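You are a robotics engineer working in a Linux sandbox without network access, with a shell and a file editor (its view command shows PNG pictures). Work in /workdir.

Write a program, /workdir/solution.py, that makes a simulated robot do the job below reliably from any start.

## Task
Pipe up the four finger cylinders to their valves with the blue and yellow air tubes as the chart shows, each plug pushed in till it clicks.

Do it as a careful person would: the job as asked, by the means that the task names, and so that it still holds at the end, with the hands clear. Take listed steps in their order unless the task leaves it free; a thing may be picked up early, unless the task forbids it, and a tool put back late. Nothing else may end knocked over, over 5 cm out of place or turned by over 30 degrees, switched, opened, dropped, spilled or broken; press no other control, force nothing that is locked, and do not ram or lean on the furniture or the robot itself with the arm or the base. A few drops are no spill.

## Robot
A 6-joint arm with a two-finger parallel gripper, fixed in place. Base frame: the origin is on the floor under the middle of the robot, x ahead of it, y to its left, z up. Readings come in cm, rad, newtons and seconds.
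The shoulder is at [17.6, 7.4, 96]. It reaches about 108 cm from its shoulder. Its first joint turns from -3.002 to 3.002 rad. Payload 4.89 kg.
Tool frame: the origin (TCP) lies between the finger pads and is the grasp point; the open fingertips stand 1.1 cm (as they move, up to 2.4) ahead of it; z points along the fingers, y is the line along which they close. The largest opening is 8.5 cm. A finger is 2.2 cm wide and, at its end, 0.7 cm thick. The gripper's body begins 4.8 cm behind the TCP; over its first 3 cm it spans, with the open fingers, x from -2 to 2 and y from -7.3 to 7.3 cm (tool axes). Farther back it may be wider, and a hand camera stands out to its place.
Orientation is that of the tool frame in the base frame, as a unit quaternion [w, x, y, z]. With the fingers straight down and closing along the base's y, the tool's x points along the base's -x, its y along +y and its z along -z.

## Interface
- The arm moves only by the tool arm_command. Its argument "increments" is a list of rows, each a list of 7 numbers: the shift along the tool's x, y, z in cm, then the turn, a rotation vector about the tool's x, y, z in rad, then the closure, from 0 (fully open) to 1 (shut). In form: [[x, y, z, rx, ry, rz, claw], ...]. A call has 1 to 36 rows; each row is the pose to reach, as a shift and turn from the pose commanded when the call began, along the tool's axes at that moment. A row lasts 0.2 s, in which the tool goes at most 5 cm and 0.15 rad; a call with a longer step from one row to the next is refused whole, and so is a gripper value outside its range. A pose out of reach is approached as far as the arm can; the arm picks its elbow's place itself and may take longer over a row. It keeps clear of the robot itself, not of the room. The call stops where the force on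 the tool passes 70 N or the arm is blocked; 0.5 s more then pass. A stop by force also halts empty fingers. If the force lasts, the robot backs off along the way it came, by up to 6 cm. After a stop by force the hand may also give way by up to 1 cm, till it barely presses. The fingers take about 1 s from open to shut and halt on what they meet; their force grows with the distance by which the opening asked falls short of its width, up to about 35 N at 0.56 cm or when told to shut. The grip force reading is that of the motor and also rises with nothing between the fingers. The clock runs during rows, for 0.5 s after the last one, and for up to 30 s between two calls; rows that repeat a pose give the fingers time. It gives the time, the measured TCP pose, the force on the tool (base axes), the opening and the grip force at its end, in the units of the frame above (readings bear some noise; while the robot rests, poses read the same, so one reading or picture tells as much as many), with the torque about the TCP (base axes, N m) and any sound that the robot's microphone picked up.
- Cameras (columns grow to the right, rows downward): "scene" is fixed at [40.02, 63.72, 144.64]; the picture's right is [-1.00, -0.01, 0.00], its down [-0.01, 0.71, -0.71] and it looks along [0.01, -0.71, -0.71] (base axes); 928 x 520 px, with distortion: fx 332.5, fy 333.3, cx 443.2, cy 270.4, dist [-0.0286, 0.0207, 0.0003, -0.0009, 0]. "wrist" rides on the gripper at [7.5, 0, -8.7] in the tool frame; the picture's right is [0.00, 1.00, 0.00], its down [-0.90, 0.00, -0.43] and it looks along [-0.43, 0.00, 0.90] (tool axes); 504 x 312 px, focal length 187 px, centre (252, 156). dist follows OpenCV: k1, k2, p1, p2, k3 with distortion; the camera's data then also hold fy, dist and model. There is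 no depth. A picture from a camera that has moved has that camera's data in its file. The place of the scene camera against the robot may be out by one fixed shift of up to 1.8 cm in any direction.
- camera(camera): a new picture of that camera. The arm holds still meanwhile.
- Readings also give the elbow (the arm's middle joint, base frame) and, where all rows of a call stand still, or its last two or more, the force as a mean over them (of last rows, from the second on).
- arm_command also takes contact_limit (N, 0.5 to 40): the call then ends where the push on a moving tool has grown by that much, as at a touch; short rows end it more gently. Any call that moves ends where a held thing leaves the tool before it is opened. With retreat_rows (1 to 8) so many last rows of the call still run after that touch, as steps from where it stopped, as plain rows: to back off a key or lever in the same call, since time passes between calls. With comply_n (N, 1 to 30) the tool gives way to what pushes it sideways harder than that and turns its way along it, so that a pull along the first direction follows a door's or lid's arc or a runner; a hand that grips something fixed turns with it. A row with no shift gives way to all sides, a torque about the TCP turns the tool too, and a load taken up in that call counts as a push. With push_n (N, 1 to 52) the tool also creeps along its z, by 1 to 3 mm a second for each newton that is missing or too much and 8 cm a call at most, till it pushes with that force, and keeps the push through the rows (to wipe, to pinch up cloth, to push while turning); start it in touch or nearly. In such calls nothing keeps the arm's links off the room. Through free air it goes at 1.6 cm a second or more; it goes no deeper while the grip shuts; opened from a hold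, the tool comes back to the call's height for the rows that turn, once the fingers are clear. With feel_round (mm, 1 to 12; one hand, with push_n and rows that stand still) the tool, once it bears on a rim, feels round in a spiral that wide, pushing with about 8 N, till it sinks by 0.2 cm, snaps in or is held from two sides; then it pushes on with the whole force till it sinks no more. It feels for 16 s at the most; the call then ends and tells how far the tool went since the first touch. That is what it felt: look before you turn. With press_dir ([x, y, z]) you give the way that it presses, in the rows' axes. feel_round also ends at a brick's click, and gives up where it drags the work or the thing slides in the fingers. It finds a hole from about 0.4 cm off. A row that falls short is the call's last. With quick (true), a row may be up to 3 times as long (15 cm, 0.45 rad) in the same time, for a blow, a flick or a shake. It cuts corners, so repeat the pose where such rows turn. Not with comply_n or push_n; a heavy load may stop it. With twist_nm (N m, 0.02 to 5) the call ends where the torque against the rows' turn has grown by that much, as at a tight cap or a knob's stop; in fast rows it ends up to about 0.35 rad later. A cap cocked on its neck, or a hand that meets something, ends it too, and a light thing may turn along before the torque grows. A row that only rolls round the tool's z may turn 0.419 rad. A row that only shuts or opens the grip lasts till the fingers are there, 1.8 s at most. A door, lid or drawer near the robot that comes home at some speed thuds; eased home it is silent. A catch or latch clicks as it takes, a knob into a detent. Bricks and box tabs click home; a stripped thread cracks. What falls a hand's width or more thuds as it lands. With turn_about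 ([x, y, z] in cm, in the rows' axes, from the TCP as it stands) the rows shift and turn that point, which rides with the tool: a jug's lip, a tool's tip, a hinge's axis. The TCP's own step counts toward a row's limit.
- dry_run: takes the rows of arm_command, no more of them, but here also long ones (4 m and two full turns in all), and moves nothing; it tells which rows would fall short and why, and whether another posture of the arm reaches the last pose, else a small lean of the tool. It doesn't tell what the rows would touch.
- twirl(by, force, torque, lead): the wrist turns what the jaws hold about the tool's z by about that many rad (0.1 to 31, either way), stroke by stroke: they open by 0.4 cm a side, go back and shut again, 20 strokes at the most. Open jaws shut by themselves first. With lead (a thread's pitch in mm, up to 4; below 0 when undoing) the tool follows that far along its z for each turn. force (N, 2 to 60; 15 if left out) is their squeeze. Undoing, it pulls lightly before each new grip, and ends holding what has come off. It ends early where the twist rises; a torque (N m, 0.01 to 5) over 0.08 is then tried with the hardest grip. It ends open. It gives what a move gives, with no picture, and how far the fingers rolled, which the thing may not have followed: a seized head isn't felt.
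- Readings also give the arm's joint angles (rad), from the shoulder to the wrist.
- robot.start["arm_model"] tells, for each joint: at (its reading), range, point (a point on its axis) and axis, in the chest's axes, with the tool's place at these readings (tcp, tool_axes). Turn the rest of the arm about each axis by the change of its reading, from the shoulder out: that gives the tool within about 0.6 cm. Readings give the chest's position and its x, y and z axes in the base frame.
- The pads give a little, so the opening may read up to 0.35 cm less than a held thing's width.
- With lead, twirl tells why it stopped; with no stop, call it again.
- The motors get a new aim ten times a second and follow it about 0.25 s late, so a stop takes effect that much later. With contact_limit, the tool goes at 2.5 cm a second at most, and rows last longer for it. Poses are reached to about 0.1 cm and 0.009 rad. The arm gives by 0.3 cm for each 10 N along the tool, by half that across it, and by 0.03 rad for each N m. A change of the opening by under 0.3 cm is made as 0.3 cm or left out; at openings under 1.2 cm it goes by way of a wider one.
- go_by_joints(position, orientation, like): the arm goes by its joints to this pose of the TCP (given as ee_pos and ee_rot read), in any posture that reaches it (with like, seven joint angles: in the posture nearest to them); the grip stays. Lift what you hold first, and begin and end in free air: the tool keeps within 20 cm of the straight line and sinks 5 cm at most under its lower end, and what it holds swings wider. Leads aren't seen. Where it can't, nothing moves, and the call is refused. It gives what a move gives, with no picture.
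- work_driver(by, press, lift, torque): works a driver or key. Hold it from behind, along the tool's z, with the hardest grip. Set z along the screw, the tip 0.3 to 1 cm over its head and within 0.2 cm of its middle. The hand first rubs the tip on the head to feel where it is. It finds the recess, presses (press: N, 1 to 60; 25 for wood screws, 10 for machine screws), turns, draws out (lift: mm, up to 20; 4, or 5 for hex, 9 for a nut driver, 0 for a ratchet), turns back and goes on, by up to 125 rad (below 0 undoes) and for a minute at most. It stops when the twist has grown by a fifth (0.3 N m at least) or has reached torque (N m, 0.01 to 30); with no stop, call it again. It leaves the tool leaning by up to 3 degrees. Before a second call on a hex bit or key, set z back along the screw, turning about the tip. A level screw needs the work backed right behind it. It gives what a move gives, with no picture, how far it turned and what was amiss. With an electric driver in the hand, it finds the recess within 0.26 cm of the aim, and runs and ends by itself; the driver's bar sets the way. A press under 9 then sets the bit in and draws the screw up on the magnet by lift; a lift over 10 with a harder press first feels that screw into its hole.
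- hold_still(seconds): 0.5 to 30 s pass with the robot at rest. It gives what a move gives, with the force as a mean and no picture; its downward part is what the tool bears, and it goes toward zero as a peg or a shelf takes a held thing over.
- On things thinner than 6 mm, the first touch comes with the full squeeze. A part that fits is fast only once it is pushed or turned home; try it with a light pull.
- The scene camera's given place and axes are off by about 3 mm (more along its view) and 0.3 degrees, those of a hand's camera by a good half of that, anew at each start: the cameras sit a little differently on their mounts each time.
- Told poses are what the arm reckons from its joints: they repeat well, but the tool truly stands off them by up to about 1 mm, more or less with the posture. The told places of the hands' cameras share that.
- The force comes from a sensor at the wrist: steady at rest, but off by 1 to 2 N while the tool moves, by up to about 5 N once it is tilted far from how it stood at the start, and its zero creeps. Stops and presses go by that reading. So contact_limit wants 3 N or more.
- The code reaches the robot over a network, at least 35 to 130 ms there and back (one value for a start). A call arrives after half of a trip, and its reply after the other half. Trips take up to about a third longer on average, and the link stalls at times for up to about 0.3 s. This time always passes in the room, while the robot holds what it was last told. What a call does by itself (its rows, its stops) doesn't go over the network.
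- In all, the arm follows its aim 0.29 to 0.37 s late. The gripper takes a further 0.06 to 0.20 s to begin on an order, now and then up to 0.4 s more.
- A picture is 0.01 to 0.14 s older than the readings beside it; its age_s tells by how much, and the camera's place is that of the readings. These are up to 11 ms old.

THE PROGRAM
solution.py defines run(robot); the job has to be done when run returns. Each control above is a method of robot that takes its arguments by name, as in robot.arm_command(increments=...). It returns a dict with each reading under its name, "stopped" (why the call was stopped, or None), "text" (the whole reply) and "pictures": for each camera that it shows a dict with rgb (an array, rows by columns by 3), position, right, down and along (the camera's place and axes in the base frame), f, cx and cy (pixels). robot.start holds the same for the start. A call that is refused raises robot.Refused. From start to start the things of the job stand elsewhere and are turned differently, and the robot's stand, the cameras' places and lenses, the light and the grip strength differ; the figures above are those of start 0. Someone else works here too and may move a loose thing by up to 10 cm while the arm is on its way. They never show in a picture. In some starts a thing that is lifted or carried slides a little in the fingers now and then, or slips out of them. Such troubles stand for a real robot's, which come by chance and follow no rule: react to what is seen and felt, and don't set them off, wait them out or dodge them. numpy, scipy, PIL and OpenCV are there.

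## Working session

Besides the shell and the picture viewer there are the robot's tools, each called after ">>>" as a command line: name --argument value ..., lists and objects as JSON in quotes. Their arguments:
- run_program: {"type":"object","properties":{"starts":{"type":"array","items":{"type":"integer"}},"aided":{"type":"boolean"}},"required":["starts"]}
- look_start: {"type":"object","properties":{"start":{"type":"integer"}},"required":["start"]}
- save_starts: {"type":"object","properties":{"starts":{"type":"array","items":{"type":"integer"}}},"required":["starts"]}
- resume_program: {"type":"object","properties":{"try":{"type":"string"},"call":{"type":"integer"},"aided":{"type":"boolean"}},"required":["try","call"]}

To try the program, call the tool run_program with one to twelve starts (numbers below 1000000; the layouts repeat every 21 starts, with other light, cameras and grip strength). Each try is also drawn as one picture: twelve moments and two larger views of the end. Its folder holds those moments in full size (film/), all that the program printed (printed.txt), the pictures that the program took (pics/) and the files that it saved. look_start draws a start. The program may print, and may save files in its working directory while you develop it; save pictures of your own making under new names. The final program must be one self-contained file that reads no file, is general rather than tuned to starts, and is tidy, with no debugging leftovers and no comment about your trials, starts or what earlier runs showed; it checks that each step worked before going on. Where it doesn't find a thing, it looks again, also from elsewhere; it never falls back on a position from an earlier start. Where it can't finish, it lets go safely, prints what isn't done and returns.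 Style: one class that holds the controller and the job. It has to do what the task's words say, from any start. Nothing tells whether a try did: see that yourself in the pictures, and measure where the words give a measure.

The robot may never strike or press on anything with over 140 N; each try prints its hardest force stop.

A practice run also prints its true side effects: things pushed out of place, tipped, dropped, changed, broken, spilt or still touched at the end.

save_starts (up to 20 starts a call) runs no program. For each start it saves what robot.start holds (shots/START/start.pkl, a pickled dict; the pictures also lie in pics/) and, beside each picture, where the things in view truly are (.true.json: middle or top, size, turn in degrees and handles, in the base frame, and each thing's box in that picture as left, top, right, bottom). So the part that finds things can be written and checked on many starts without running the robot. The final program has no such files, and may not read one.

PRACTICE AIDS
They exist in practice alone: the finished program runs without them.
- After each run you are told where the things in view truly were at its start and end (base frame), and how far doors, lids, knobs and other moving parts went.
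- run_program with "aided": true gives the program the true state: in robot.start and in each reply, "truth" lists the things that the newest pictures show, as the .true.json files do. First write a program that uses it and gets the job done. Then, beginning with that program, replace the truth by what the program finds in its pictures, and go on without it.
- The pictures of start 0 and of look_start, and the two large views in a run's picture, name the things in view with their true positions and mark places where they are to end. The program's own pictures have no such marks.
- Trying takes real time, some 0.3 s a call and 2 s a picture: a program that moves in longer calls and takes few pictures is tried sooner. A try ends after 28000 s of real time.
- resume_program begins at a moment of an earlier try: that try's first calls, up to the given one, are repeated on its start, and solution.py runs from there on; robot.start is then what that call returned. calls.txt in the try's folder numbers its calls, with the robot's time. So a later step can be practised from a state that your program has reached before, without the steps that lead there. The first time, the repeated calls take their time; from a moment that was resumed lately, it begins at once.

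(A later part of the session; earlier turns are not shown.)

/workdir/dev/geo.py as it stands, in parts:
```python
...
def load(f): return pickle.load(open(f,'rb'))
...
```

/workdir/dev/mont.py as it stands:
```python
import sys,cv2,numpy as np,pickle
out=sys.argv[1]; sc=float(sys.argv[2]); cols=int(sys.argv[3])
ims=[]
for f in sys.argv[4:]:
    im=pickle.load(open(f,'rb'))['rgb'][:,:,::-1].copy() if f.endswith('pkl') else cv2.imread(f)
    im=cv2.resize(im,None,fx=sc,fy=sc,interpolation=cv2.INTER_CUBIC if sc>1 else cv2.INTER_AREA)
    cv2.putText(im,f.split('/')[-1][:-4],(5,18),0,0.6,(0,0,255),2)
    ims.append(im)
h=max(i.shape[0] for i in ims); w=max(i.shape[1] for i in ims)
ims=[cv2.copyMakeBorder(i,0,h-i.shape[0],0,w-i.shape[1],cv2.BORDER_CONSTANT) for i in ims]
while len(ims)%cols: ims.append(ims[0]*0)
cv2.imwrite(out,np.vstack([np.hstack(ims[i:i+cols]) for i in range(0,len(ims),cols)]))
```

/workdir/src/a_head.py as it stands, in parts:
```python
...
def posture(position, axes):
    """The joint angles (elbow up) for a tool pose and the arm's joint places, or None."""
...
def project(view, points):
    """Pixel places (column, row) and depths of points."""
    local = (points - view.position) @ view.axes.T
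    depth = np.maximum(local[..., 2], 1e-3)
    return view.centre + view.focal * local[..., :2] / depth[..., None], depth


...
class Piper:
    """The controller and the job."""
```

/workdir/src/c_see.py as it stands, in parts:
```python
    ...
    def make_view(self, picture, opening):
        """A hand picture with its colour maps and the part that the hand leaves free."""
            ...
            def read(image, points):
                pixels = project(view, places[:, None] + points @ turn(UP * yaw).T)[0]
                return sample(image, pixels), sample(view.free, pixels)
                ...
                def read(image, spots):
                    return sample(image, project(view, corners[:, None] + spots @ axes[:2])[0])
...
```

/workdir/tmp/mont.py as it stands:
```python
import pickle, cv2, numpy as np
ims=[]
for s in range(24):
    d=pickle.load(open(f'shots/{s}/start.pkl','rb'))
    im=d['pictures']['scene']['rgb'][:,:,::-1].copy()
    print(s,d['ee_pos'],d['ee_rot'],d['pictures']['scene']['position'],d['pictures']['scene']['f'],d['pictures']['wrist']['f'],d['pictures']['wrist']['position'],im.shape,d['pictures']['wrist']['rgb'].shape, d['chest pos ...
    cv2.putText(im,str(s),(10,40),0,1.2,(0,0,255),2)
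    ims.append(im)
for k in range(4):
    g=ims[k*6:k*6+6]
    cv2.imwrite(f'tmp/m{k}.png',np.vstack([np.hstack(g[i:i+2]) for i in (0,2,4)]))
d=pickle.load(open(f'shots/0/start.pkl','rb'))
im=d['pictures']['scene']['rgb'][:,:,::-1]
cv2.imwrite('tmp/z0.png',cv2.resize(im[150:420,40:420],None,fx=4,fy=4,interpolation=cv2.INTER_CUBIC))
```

View /workdir/tmp/b.png

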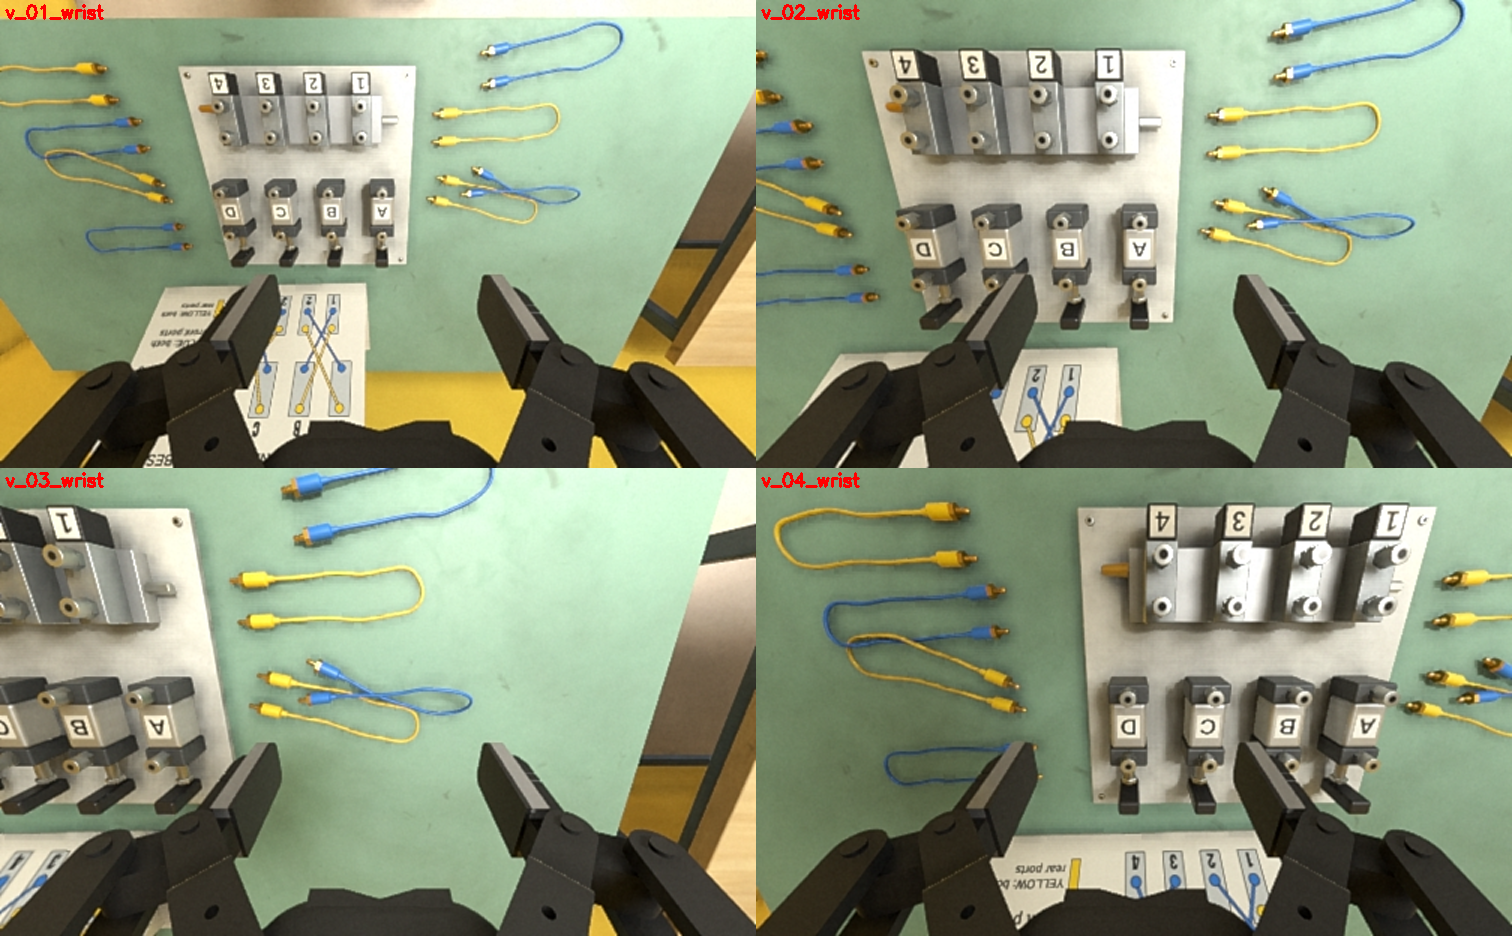

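```bash
cd /workdir && python3 dev/mont.py tmp/b.png 1.0 3 runs/004_start11/v_*_wrist.pkl && python3 dev/mont.py tmp/c.png 1.0 2 runs/004_start11/v_*_scene.pkl && sed -n '/def run/,$p' runs/004_start11/solution.py && cut -c1-230 runs/004_start11/printed.txt | head -60
```

```text
def run(robot):
    b=Base(robot)
    R0=frame([0,0,-1],[0,1,0])
    b.go([55,38,80],R0,claw=0.8)
    b.go([55,44,78],R0,claw=0.835)
    b.go([55,44,75],R0,step=0.15,contact_limit=4)
    b.go([55,44,85])
    al=50
    c=np.array([43.5,22.8,74.7]); sd=np.array([np.sin(np.radians(-3)),-np.cos(np.radians(-3)),0])
    p,R=pickpose(c,sd,al)
    tip=R.T@(c+1.95*sd-p); print('tip',tip)
    b.go(p+UP*6,R,claw=0.62); b.pic()
    b.go(p+UP*1.5,R); b.pic()
    b.go(p,R,step=0.5); b.pic()
    b.go(p,R,claw=1); b.pic()
    b.go(p+UP*6,R,step=1.5); b.pic(); tell(b.pic('scene'))
    port=np.array([50.15,9.6,81.35])
    q,Q=inspose(port,[-0.3,1,0],al,tip)
    b.go(p+UP*12,R,step=1.5);
    b.go(q+UP*3,Q,step=1.5); b.pic(); tell(b.pic('scene'))
    b.go(q+UP*0.5,Q,step=1); b.pic()
    for k in range(10):
        rep=b.go(q-UP*0.25*k,Q)
        if np.linalg.norm(rep['force'])>35: break
    b.pic()
    b.go(b.p,Q,claw=0.68); b.pic()
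    b.go(b.p-Q[:,2]*8,Q,step=1.5); b.pic(); tell(b.pic('scene'))
    b.go([55,20,100],R0); b.pic(); tell(b.pic('scene'))
cmd 9 2.6 aim [55. 38. 80.] at [54.87, 37.99, 80.0] F [0.3, 0.0, 0.3] T [0.01, 0.02, 0.01] w 1.73 0.0 [] ["joints allow a turn about the tool's z of"]
cmd 2 3.8 aim [55. 44. 78.] at [54.93, 44.02, 78.04] F [0.3, -0.1, 0.1] T [0.01, 0.03, 0.02] w 1.45 0.1 [] ["joints allow a turn about the tool's z of"]
cmd 20 6.9 aim [55. 44. 75.] at [54.94, 43.99, 76.46] F [0.1, -0.1, 0.8] T [-0.02, -0.01, 0.01] w 1.45 0.1 ["stopped in row 13: the force on the tool changed by as much as was asked; the commanded pose now lies on the row's line, 
cmd 3 8.3 aim [55. 44. 85.] at [54.9, 43.99, 84.94] F [0.3, 0.0, -0.1] T [0.0, 0.05, 0.0] w 1.45 0.0 [] ["joints allow a turn about the tool's z of"]
tip [ 1.01409466e+00 -1.04189309e-15  4.01716009e+00]
cmd 14 11.9 aim [43.59 24.58 82.51] at [43.61, 24.49, 82.45] F [1.2, -1.2, 2.5] T [0.36, 0.07, -0.14] w 3.24 0.0 [] ["joints allow a turn about the tool's z of"]
pic 01 wrist
cmd 2 13.1 aim [43.59 24.58 78.01] at [43.64, 24.54, 77.94] F [0.7, -0.9, 3.1] T [0.41, 0.03, -0.07] w 3.24 0.2 [] ["joints allow a turn about the tool's z of"]
pic 02 wrist
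cmd 3 14.6 aim [43.59 24.58 76.51] at [43.63, 24.53, 76.39] F [1.6, -1.7, 2.9] T [0.45, 0.09, -0.16] w 3.24 0.1 [] ["joints allow a turn about the tool's z of"]
pic 03 wrist
cmd 1 16.1 aim [43.59 24.58 76.51] at [43.63, 24.54, 76.43] F [1.5, -1.3, 4.0] T [0.4, 0.09, -0.15] w 1.4 29.8 ['mean force: [1.38, -1.55, 3.63]'] ['mean force', "joints allow a turn about the tool's z of"]
pic 04 wrist
cmd 4 17.8 aim [43.59 24.58 82.51] at [43.58, 24.51, 82.4] F [1.5, -1.2, 2.1] T [0.32, 0.1, -0.16] w 1.4 30.3 [] ["joints allow a turn about the tool's z of"]
pic 05 wrist
pic 06 scene
[('b', [43.5, 22.8, 80.7], 0.0, 90), ('b', [48.0, 22.6, 74.8], -3.0, 90), ('b', [62.0, 22.0, 74.7], -4.0, 90), ('b', [66.2, 21.7, 74.7], -4.0, 90), ('b', [53.4, -22.0, 74.7], -6.0, 90), ('b', [57.5, -22.4, 74.7], -6.0, 90), ('b', 
cmd 4 19.5 aim [43.59 24.58 88.51] at [43.57, 24.53, 88.39] F [1.1, -1.2, 1.8] T [0.31, 0.07, -0.12] w 1.4 29.2 [] ["joints allow a turn about the tool's z of"]
cmd 23 24.9 aim [49.63 11.33 88.08] at [49.71, 11.26, 87.98] F [0.8, -1.6, 2.0] T [0.37, 0.14, 0.01] w 1.4 29.5 [] ["joints allow a turn about the tool's z of"]
pic 07 wrist
pic 08 scene
[('b', [50.2, 9.6, 86.3], 108.0, 1), ('b', [48.6, 18.8, 75.0], -144.0, 65), ('b', [62.0, 22.0, 74.7], -4.0, 90), ('b', [66.2, 21.7, 74.7], -4.0, 90), ('b', [53.4, -22.0, 74.7], -6.0, 90), ('b', [57.5, -22.4, 74.7], -6.0, 90), ('b'
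cmd 3 26.5 aim [49.63 11.33 85.58] at [49.72, 11.28, 85.45] F [0.5, -1.8, 1.9] T [0.37, 0.09, 0.03] w 1.4 29.9 [] ["joints allow a turn about the tool's z of"]
pic 09 wrist
cmd 1 27.5 aim [49.63 11.33 85.08] at [49.76, 11.27, 85.02] F [1.2, -2.3, 3.2] T [0.38, 0.09, 0.03] w 1.4 29.4 [] ["joints allow a turn about the tool's z of"]
cmd 1 28.5 aim [49.63 11.33 84.83] at [49.85, 11.21, 84.81] F [3.6, -3.4, 5.7] T [0.27, 0.01, 0.07] w 1.4 30.0 [] ["joints allow a turn about the tool's z of"]
cmd 1 29.5 aim [49.63 11.33 84.58] at [49.82, 11.22, 84.68] F [3.7, -4.6, 7.7] T [0.19, -0.05, 0.09] w 1.4 29.9 [] ["joints allow a turn about the tool's z of"]
cmd 1 30.5 aim [49.63 11.33 84.33] at [49.84, 11.23, 84.42] F [3.9, -5.1, 10.0] T [0.19, -0.06, 0.1] w 1.4 29.5 [] ["joints allow a turn about the tool's z of"]
cmd 1 31.5 aim [49.63 11.33 84.08] at [49.83, 11.24, 84.31] F [3.2, -4.9, 14.0] T [0.05, 0.01, 0.01] w 1.4 29.2 [] ["joints allow a turn about the tool's z of"]
cmd 1 32.5 aim [49.63 11.33 83.83] at [49.83, 11.26, 84.25] F [2.4, -5.4, 17.2] T [0.0, 0.02, -0.01] w 1.4 29.8 [] ["joints allow a turn about the tool's z of"]
cmd 1 33.5 aim [49.63 11.33 83.58] at [49.83, 11.23, 83.85] F [2.8, -6.0, 13.8] T [0.17, 0.04, 0.04] w 1.4 30.1 ['heard: snap'] ["joints allow a turn about the tool's z of", 'heard']
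cmd 1 34.5 aim [49.63 11.33 83.33] at [49.83, 11.23, 83.84] F [1.3, -6.3, 19.1] T [0.1, 0.02, 0.04] w 1.4 29.3 [] ["joints allow a turn about the tool's z of"]
cmd 1 35.4 aim [49.63 11.33 83.08] at [49.83, 11.25, 83.83] F [0.0, -7.2, 27.8] T [0.02, 0.09, -0.04] w 1.4 29.7 [] ["joints allow a turn about the tool's z of"]
cmd 1 36.4 aim [49.63 11.33 82.83] at [49.82, 11.26, 83.82] F [-1.2, -8.0, 33.6] T [-0.09, 0.1, -0.06] w 1.4 29.9 [] ["joints allow a turn about the tool's z of"]
pic 10 wrist
cmd 1 38.7 aim [49.63 11.33 82.83] at [49.82, 11.26, 83.83] F [0.9, -1.9, 2.5] T [0.42, 0.14, 0.0] w 2.69 0.1 ['mean force: [0.86, -2.17, 2.8]'] ['mean force', "joints allow a turn about the tool's z of"]
pic 11 wrist
cmd 6 40.8 aim [48.15 16.25 88.96] at [48.18, 16.18, 88.86] F [0.7, -2.1, 1.9] T [0.39, 0.1, 0.02] w 2.69 0.1 [] ["joints allow a turn about the tool's z of"]
pic 12 wrist
pic 13 scene
[('b', [50.3, 9.6, 82.2], 108.0, 1), ('b', [48.7, 18.9, 75.0], -148.0, 66), ('b', [62.0, 22.0, 74.7], -4.0, 90), ('b', [66.2, 21.7, 74.7], -4.0, 90), ('b', [53.4, -22.0, 74.7], -6.0, 90), ('b', [57.5, -22.4, 74.7], -6.0, 90), ('b'
cmd 12 44.2 aim [ 55.  20. 100.] at [54.97, 19.96, 99.94] F [0.2, 0.5, 0.0] T [-0.08, 0.02, 0.01] w 2.69 0.1 [] ["joints allow a turn about the tool's z of"]
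pic 14 wrist
pic 15 scene
[('b', [50.3, 9.6, 82.2], 108.0, 1), ('b', [48.7, 18.9, 75.0], -148.0, 66), ('b', [62.0, 22.0, 74.7], -4.0, 90), ('b', [66.2, 21.7, 74.7], -4.0, 90), ('b', [53.4, -22.0, 74.7], -6.0, 90), ('b', [57.5, -22.4, 74.7], -6.0, 90), ('b'
```

View /workdir/tmp/b.png

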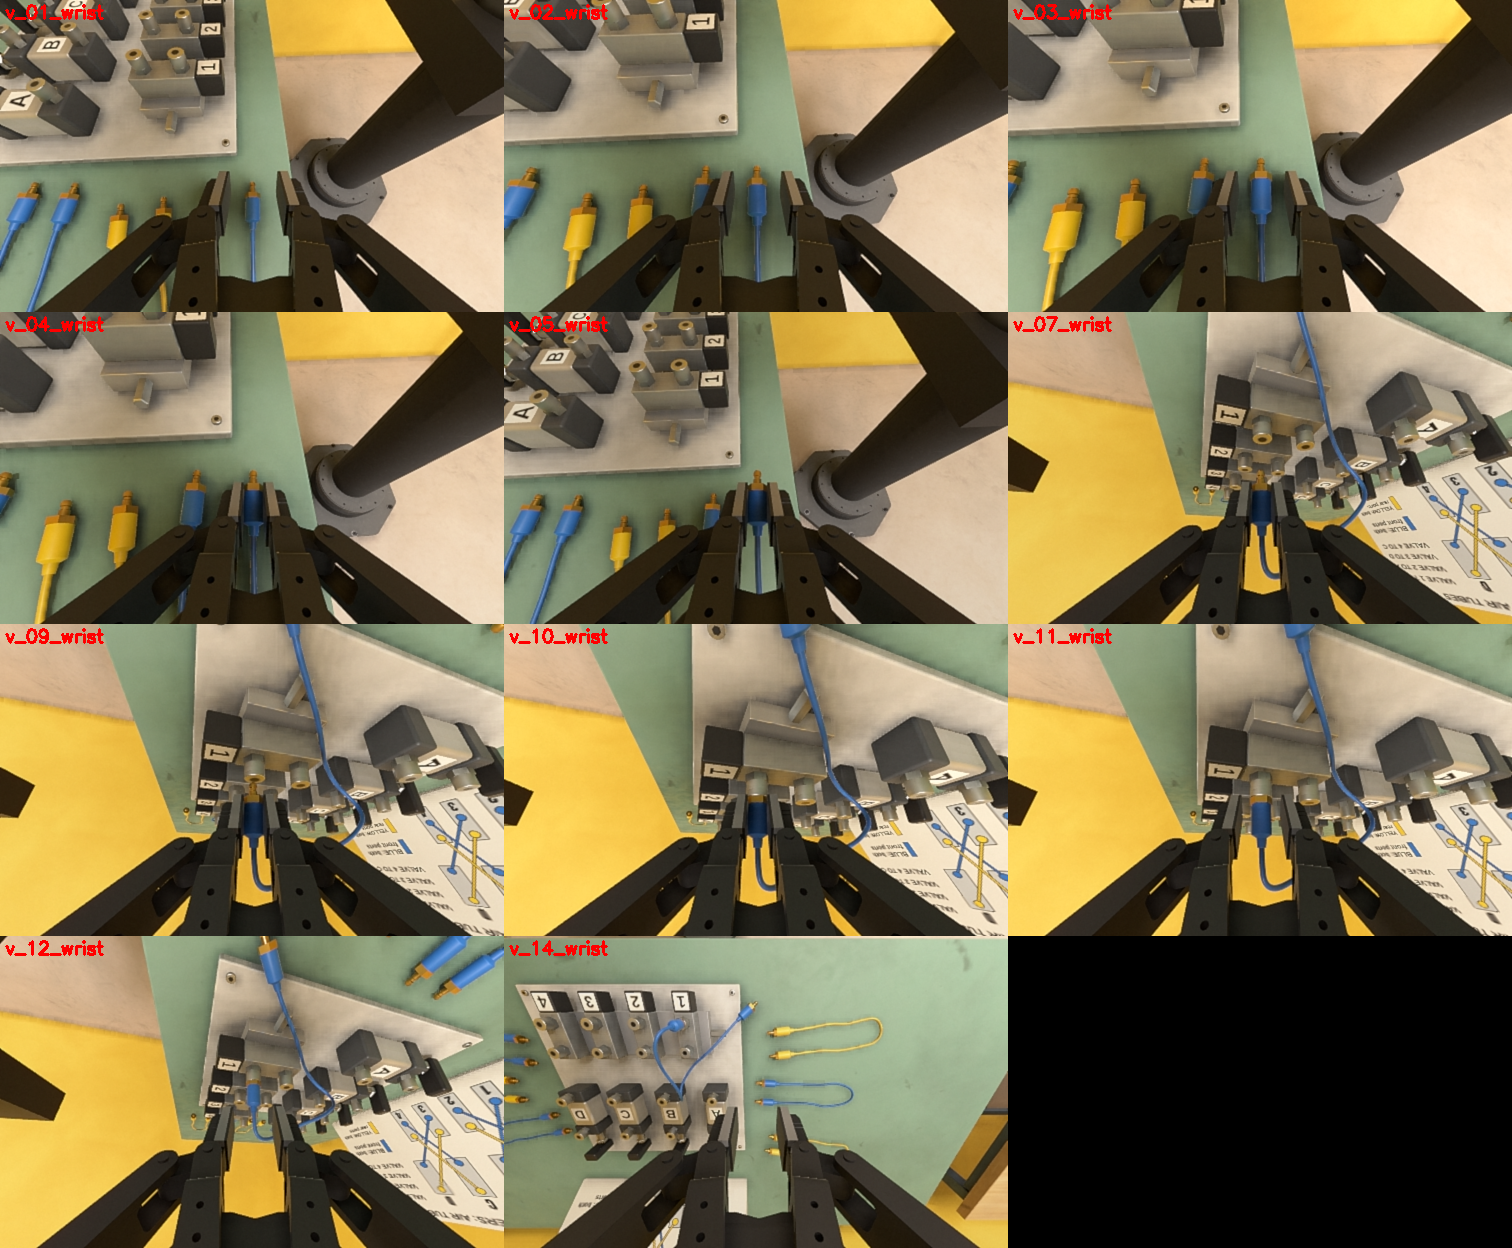

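View /workdir/tmp/c.png

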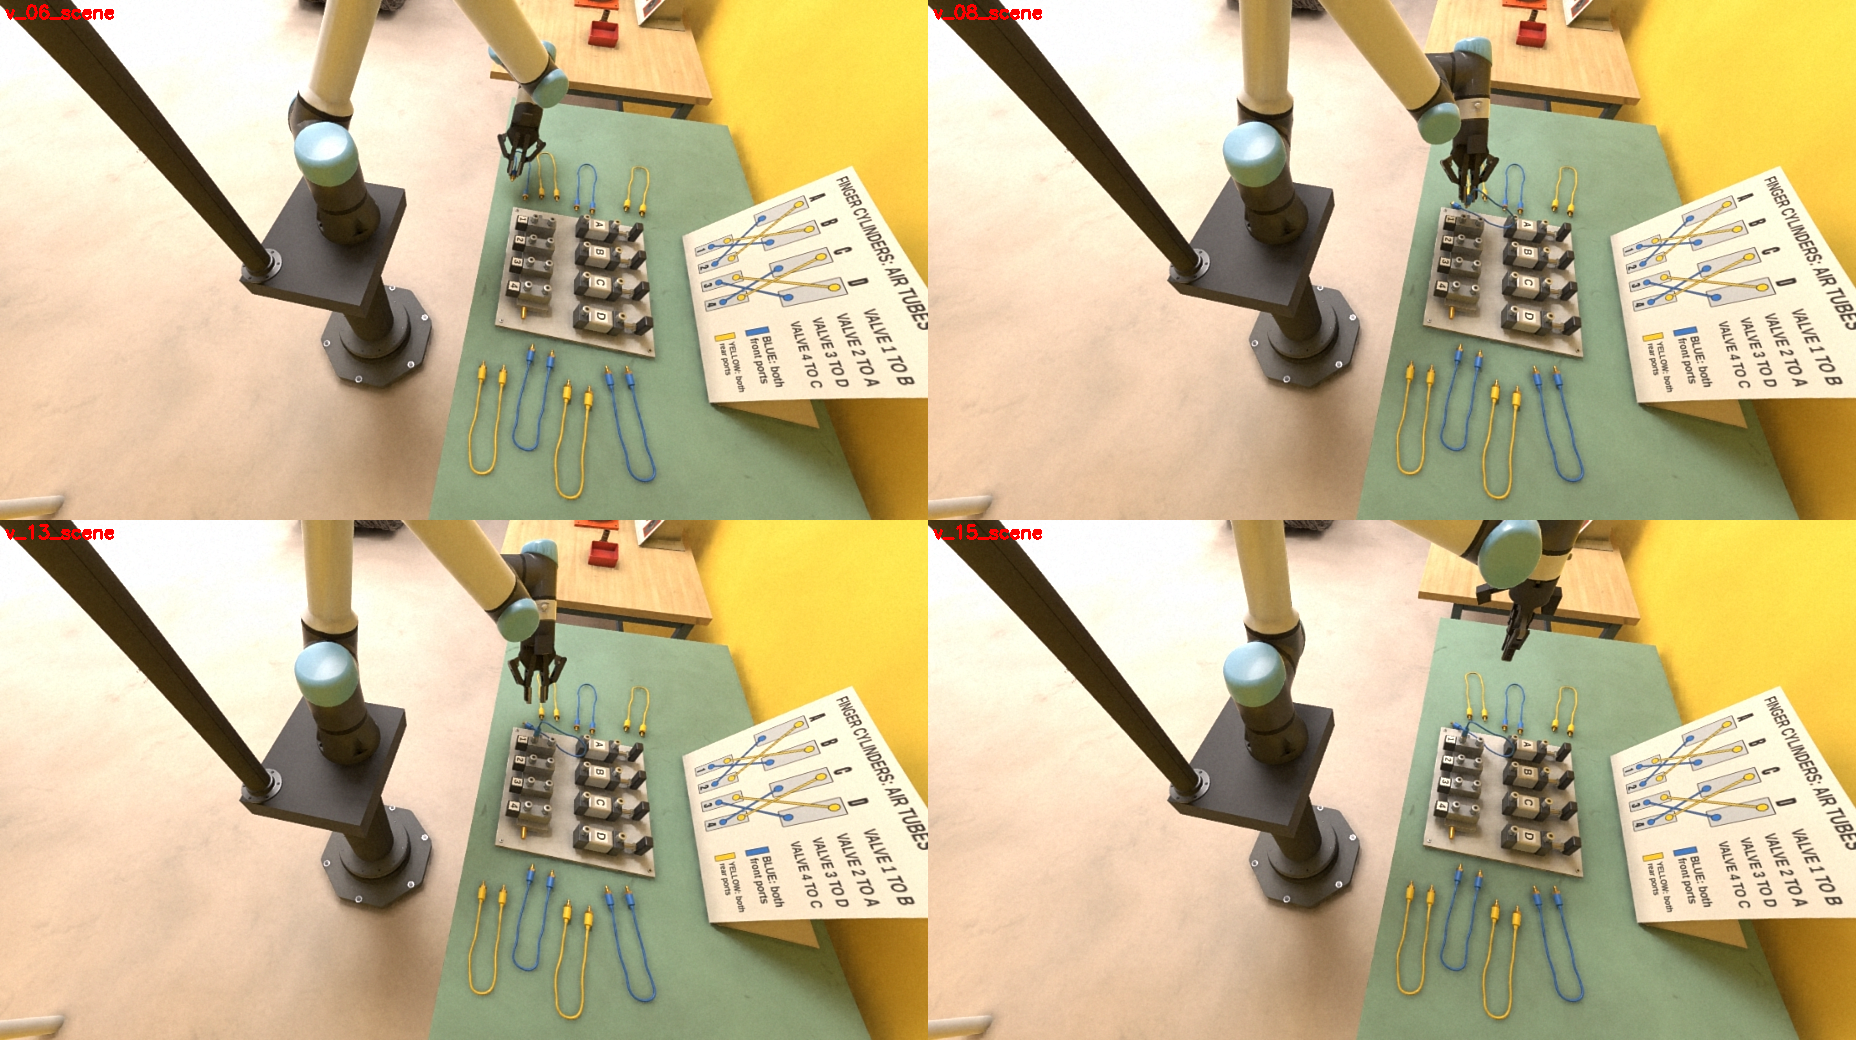

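```bash
cd /workdir && python3 dev/mont.py tmp/b.png 1.0 3 runs/005_start*/v_03_wrist.pkl && grep -o "stopped in row.*" runs/004_start11/printed.txt | cut -c1-500; grep -o "stopped.*" runs/003_start11/printed.txt | cut -c1-500; python3 -c "
import pickle;s=pickle.load(open('shots/0/start.pkl','rb'));print(s['arm_model']);print(s['text'][:900])"
```

```text
stopped in row 13: the force on the tool changed by as much as was asked; the commanded pose now lies on the row's line, as far along as the tool got"] ["joints allow a turn about the tool's z of", 'stopped in row 13']
{'at': [-1.00112, 0.05725, 0.0, 1.85179, 1.90956, 1.5708, -1.00147], 'range': [[-2.96706, 2.96706], [-1.65806, 1.95477], [0.0, 0.0], [0.03491, 2.86234], [-1.15192, 4.76475], [-2.96706, 2.96706], [-3.05433, 3.05433]], 'point': [[6.0, 0.0, 0.0], [17.62, 7.44, 0.0], [17.62, 7.44, 0.0], [7.9, -1.67, 42.43], [27.85, -32.81, 29.42], [38.54, -25.96, 29.42], [43.94, -34.38, 19.43]], 'axis': [[0.0, 0.0, 1.0], [0.842, 0.5394, 0.0], [0.0, 0.0, 0.0], [0.842, 0.5394, 0.0], [-0.842, -0.5394, 0.0], [-0.5394, 0.842, -0.0006], [0.0004, -0.0005, -1.0]], 'slides': [False, False, False, False, False, False, False], 'tcp': [43.95, -34.39, 5.22], 'tool_axes': [[-1.0, -0.0004, -0.0004], [-0.0004, 1.0, -0.0005], [0.0004, -0.0005, -1.0]]}
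clock: 0.0
ee_pos: [43.96, -34.4, 101.25]
ee_rot: [0.0, 0.0, 1.0, 0.0]
force: [0.0, 0.0, 0.0]
wrist_torque: [0.0, 0.0, 0.0]
grip_width: 8.51
grasp_force: 0.0
joint angles: [-1.002, 0.058, 0.0, 1.852, 1.909, 1.571, -1.002]
elbow: [7.89, -1.69, 138.4]
chest position: [-0.01, -0.01, 96.0]
chest axes: [[1.0, 0.0, 0.0], [0.0, 1.0, 0.0], [0.0, 0.0, 1.0]]
```

View /workdir/tmp/b.png

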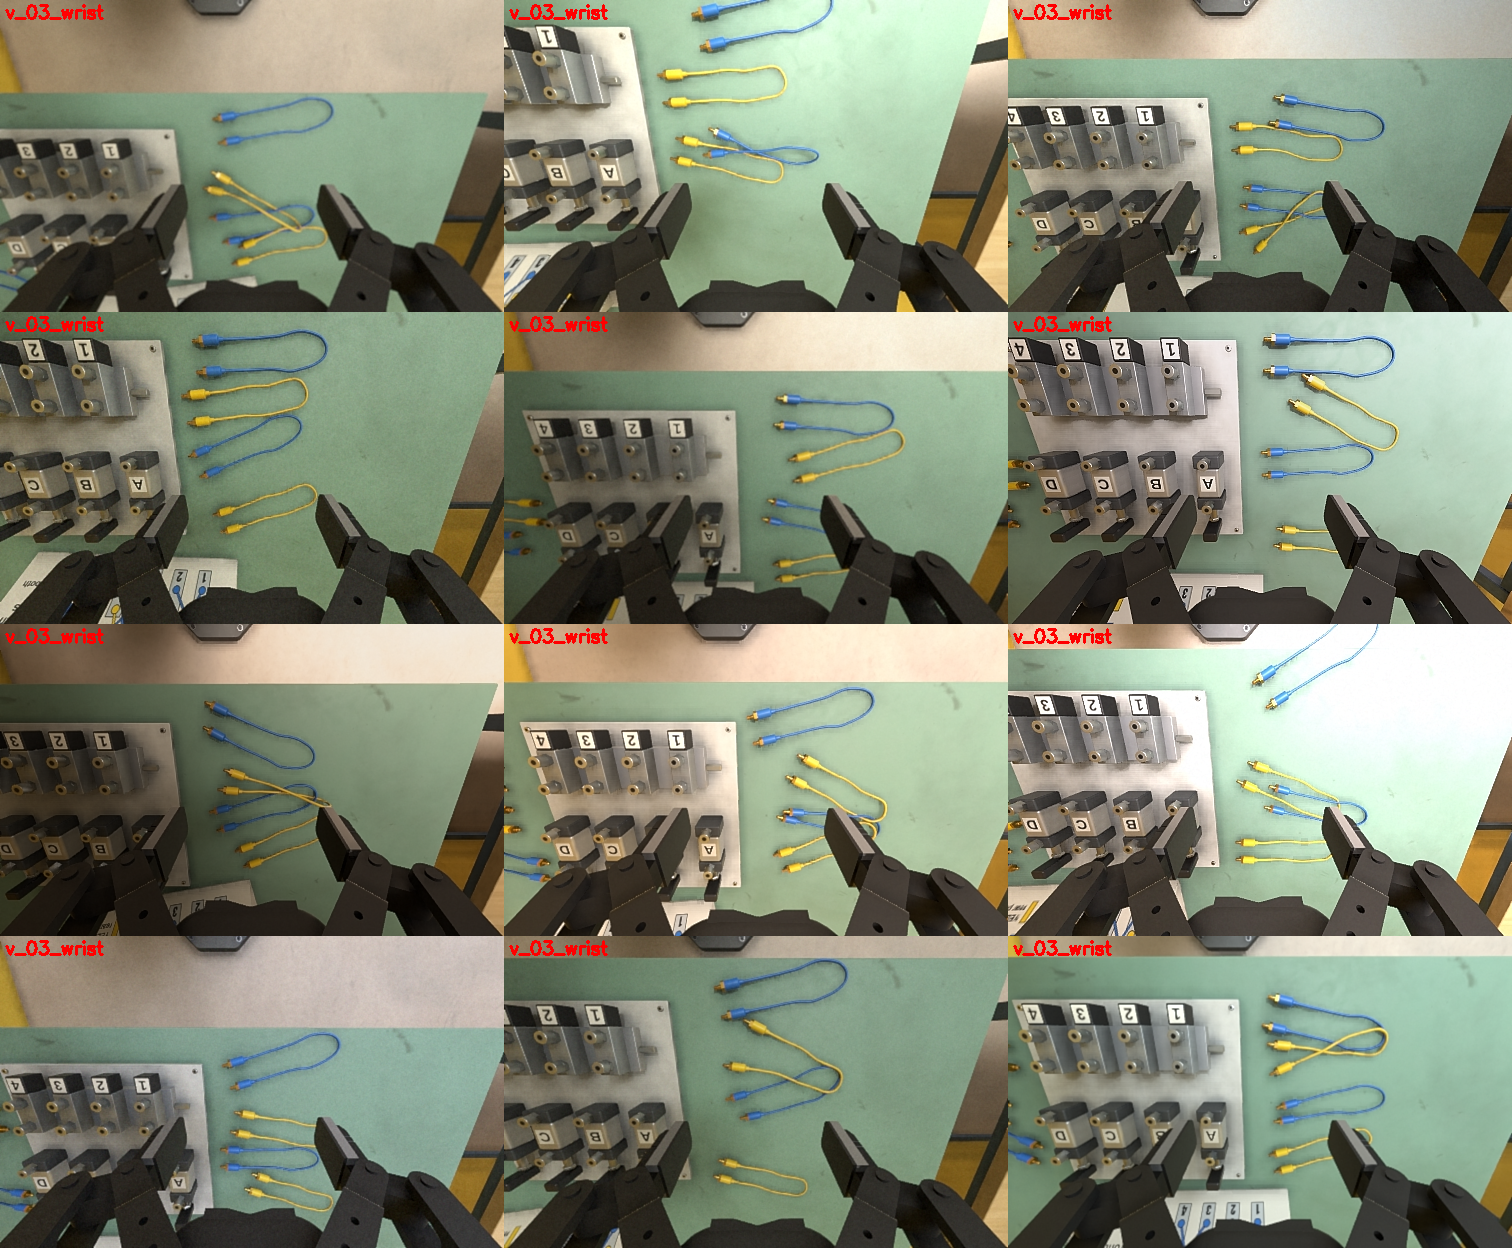

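```bash
cd /workdir && cat > tmp/t2.py <<'E'
import sys,pickle,time,json,glob
exec(open('src/a_head.py').read()+open('src/c_see.py').read())
np.set_printoptions(precision=2,suppress=True,linewidth=170)
for s in (0,1,5,9,13):
    st=pickle.load(open(f'shots/{s}/start.pkl','rb'))
    q=st['ee_rot'];R=Rotation.from_quat([q[1],q[2],q[3],q[0]]).as_matrix()
    print(st['chest position'],st['joint angles'],posture(np.array(st['ee_pos']),R).joints, st['ee_pos'])
print(open('runs/004_start11/calls.txt').read()[:600])
crops=[]
for d in sorted(glob.glob('runs/005_*')):
    s=int(d.split('start')[1])
    P=Piper(); P.mount_error=np.zeros(6); P.filled=[]
    V=[P.make_view(pickle.load(open(f'{d}/v_0{i}_wrist.pkl','rb')),8.5) for i in (3,4)]
    T=[x for x in json.load(open(f'shots/{s}/pics/000_scene.true.json'))['things'] if 'plug' in x['name']]
    row=[]
    for col in ('blue','yellow'):
      for v in V:
        c=[(project(v,np.array(x['centre']))) for x in T if x['name'].startswith(col)]
        c=[k for k in c if 30<k[0][0]<470 and 20<k[0][1]<170]
        px=min(c,key=lambda k:k[1])[0].round().astype(int)
        row.append(cv2.resize(v.rgb[px[1]-12:px[1]+12,px[0]-24:px[0]+24,::-1].astype(np.uint8),None,fx=6,fy=5,interpolation=cv2.INTER_NEAREST))
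    crops.append(np.hstack(row))
cv2.imwrite('tmp/b.png',np.vstack(crops))
E
python3 tmp/t2.py; python3 -c "
import json;print(json.load(open('/workdir/shots/0/pics/000_scene.true.json'))['things'][:3])"
```

```text
[-0.01, -0.01, 96.0] [-1.002, 0.058, 0.0, 1.852, 1.909, 1.571, -1.002] [-1.    0.06  1.85  1.91  1.57 -1.  ] [43.96, -34.4, 101.25]
[-0.02, 0.01, 95.99] [-0.972, -0.133, 0.0, 1.861, 1.728, 1.571, -0.97] [-0.97 -0.13  1.86  1.73  1.57 -0.97] [41.38, -28.1, 107.78]
[0.01, 0.01, 96.0] [-0.075, -0.012, 0.0, 1.84, 1.827, 1.571, -0.073] [-0.08 -0.01  1.84  1.83  1.57 -0.07] [54.24, 9.75, 104.33]
[-0.0, -0.01, 96.01] [0.176, 0.035, 0.0, 1.852, 1.888, 1.571, 0.176] [0.18 0.04 1.85 1.89 1.57 0.18] [51.63, 21.73, 102.03]
[0.01, -0.0, 95.99] [-0.728, -0.141, 0.0, 1.805, 1.663, 1.571, -0.728] [-0.73 -0.14  1.81  1.66  1.57 -0.73] [47.02, -18.66, 110.2]
1 2.6 s arm_command
2 3.8 s arm_command
3 6.9 s arm_command
4 8.3 s arm_command
5 11.9 s arm_command
6 11.9 s camera
7 13.1 s arm_command
8 13.2 s camera
9 14.6 s arm_command
10 14.7 s camera
11 16.1 s arm_command
12 16.2 s camera
13 17.8 s arm_command
14 17.8 s camera
15 17.9 s camera
16 19.5 s arm_command
17 24.9 s arm_command
18 25.0 s camera
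19 25.1 s camera
20 26.5 s arm_command
21 26.6 s camera
22 27.5 s arm_command
23 28.5 s arm_command
24 29.5 s arm_command
25 30.5 s arm_command
26 31.5 s arm_command
27 32.5 s arm_command
28 33.5 s arm_command
29 34.5 s arm_command
30 35.4 s arm_comman
[{'name': 'blue air tube', 'centre': [63.2, 22.2, 74.3], 'corners': [[62.5, 13.6, 74.7], [66.7, 14.3, 74.7], [63.1, 29.2, 74.2], [60.6, 28.6, 74.2]], 'top_z': 74.7, 'box': [336, 329, 361, 391]}, {'name': 'blue tube plug', 'centre': [62.9, 11.1, 74.7], 'size': [1.4, 1.4, 3.9], 'yaw': 10.0, 'tilt': 90, 'foot_top_z': [74.0, 75.4], 'box': [355, 315, 362, 330]}, {'name': 'blue tube plug', 'centre': [67.1, 11.8, 74.7], 'size': [1.4, 1.4, 3.9], 'yaw': 10.0, 'tilt': 90, 'foot_top_z': [74.0, 75.4], 'box': [339, 318, 346, 333]}]Traceback (most recent call last):
  File "/workdir/tmp/t2.py", line 20, in <module>
    px=min(c,key=lambda k:k[1])[0].round().astype(int)
       ~~~^^^^^^^^^^^^^^^^^^^^^
ValueError: min() iterable argument is empty
```

View /workdir/tmp/b.png

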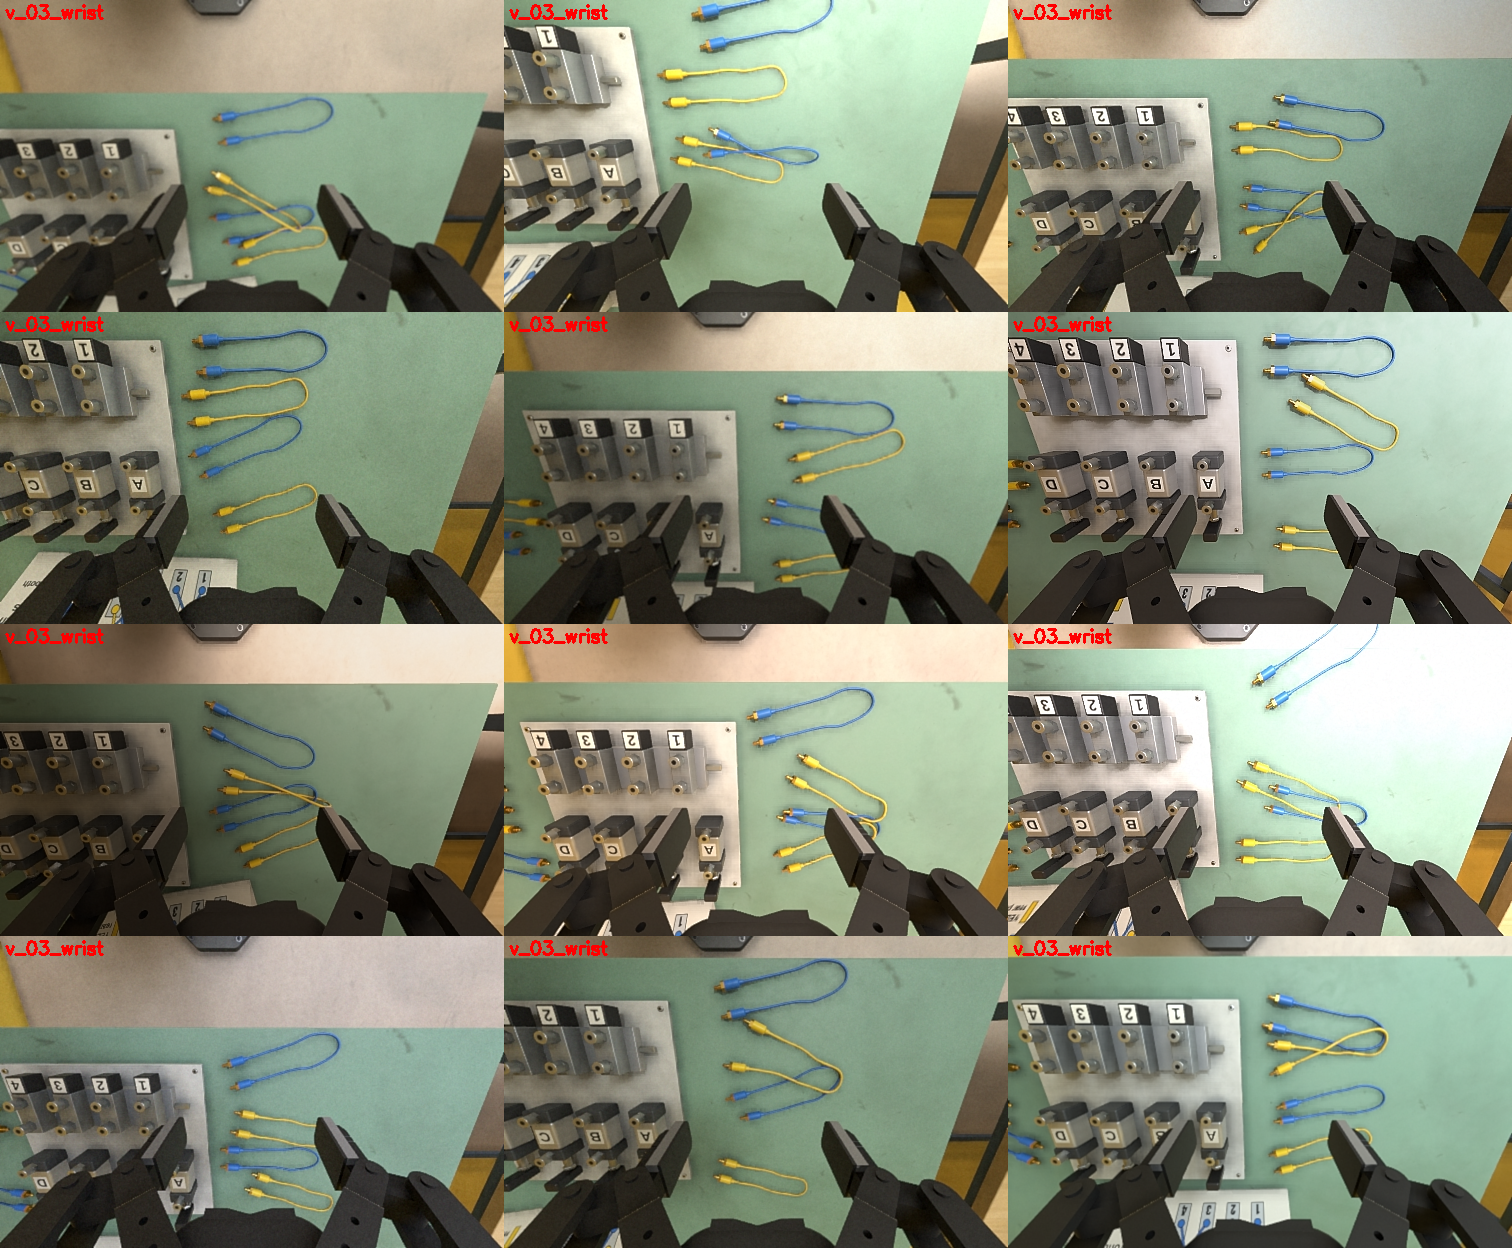

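```bash
cd /workdir && sed -i 's/20<k\[0\]\[1\]<170/14<k[0][1]<290/; s/^for s in (0,1,5,9,13):/for s in ():/; /calls.txt/d' tmp/t2.py && python3 tmp/t2.py
```

```text
Traceback (most recent call last):
  File "/workdir/tmp/t2.py", line 19, in <module>
    px=min(c,key=lambda k:k[1])[0].round().astype(int)
       ~~~^^^^^^^^^^^^^^^^^^^^^
ValueError: min() iterable argument is empty
```

View /workdir/tmp/b.png

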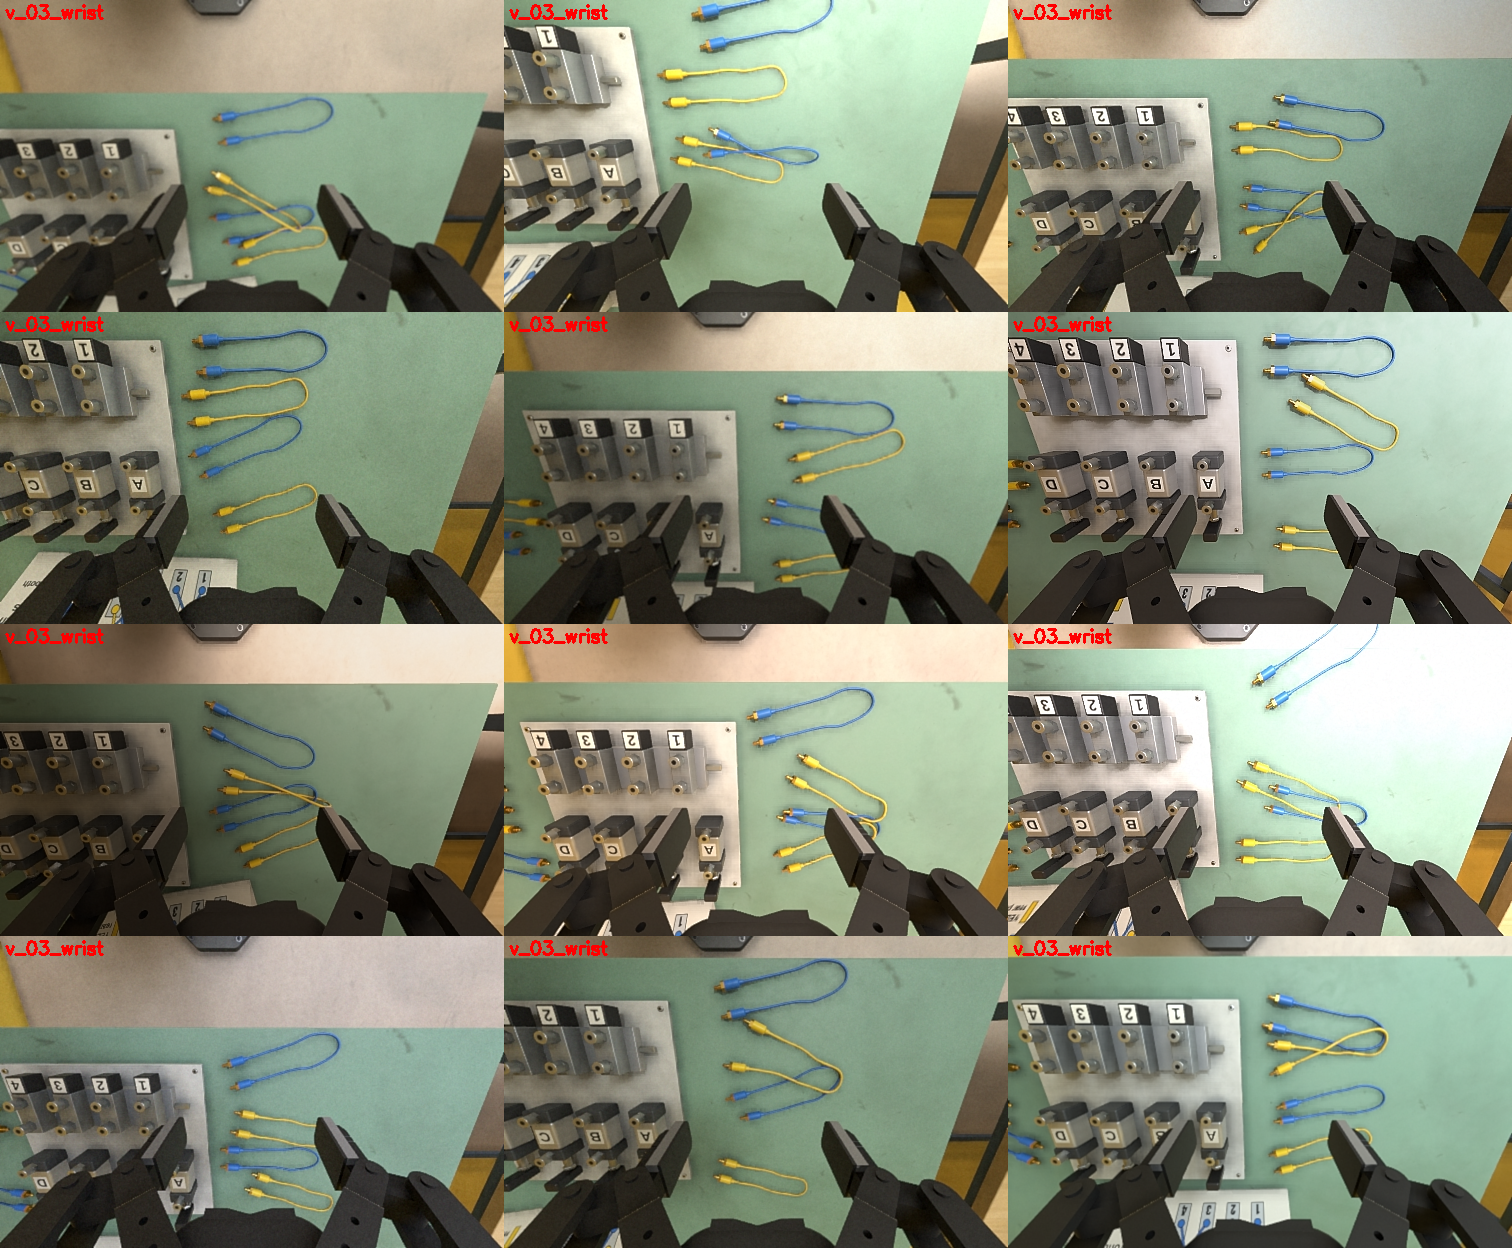

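```bash
cd /workdir && python3 - <<'E'
s=open('tmp/t2.py').read()
s=s.replace("        px=min(c","        if not c: row.append(np.zeros((120,288,3),np.uint8)); continue\n        px=min(c")
open('tmp/t2.py','w').write(s)
E
python3 tmp/t2.py && echo ok
```

```text
ok
```

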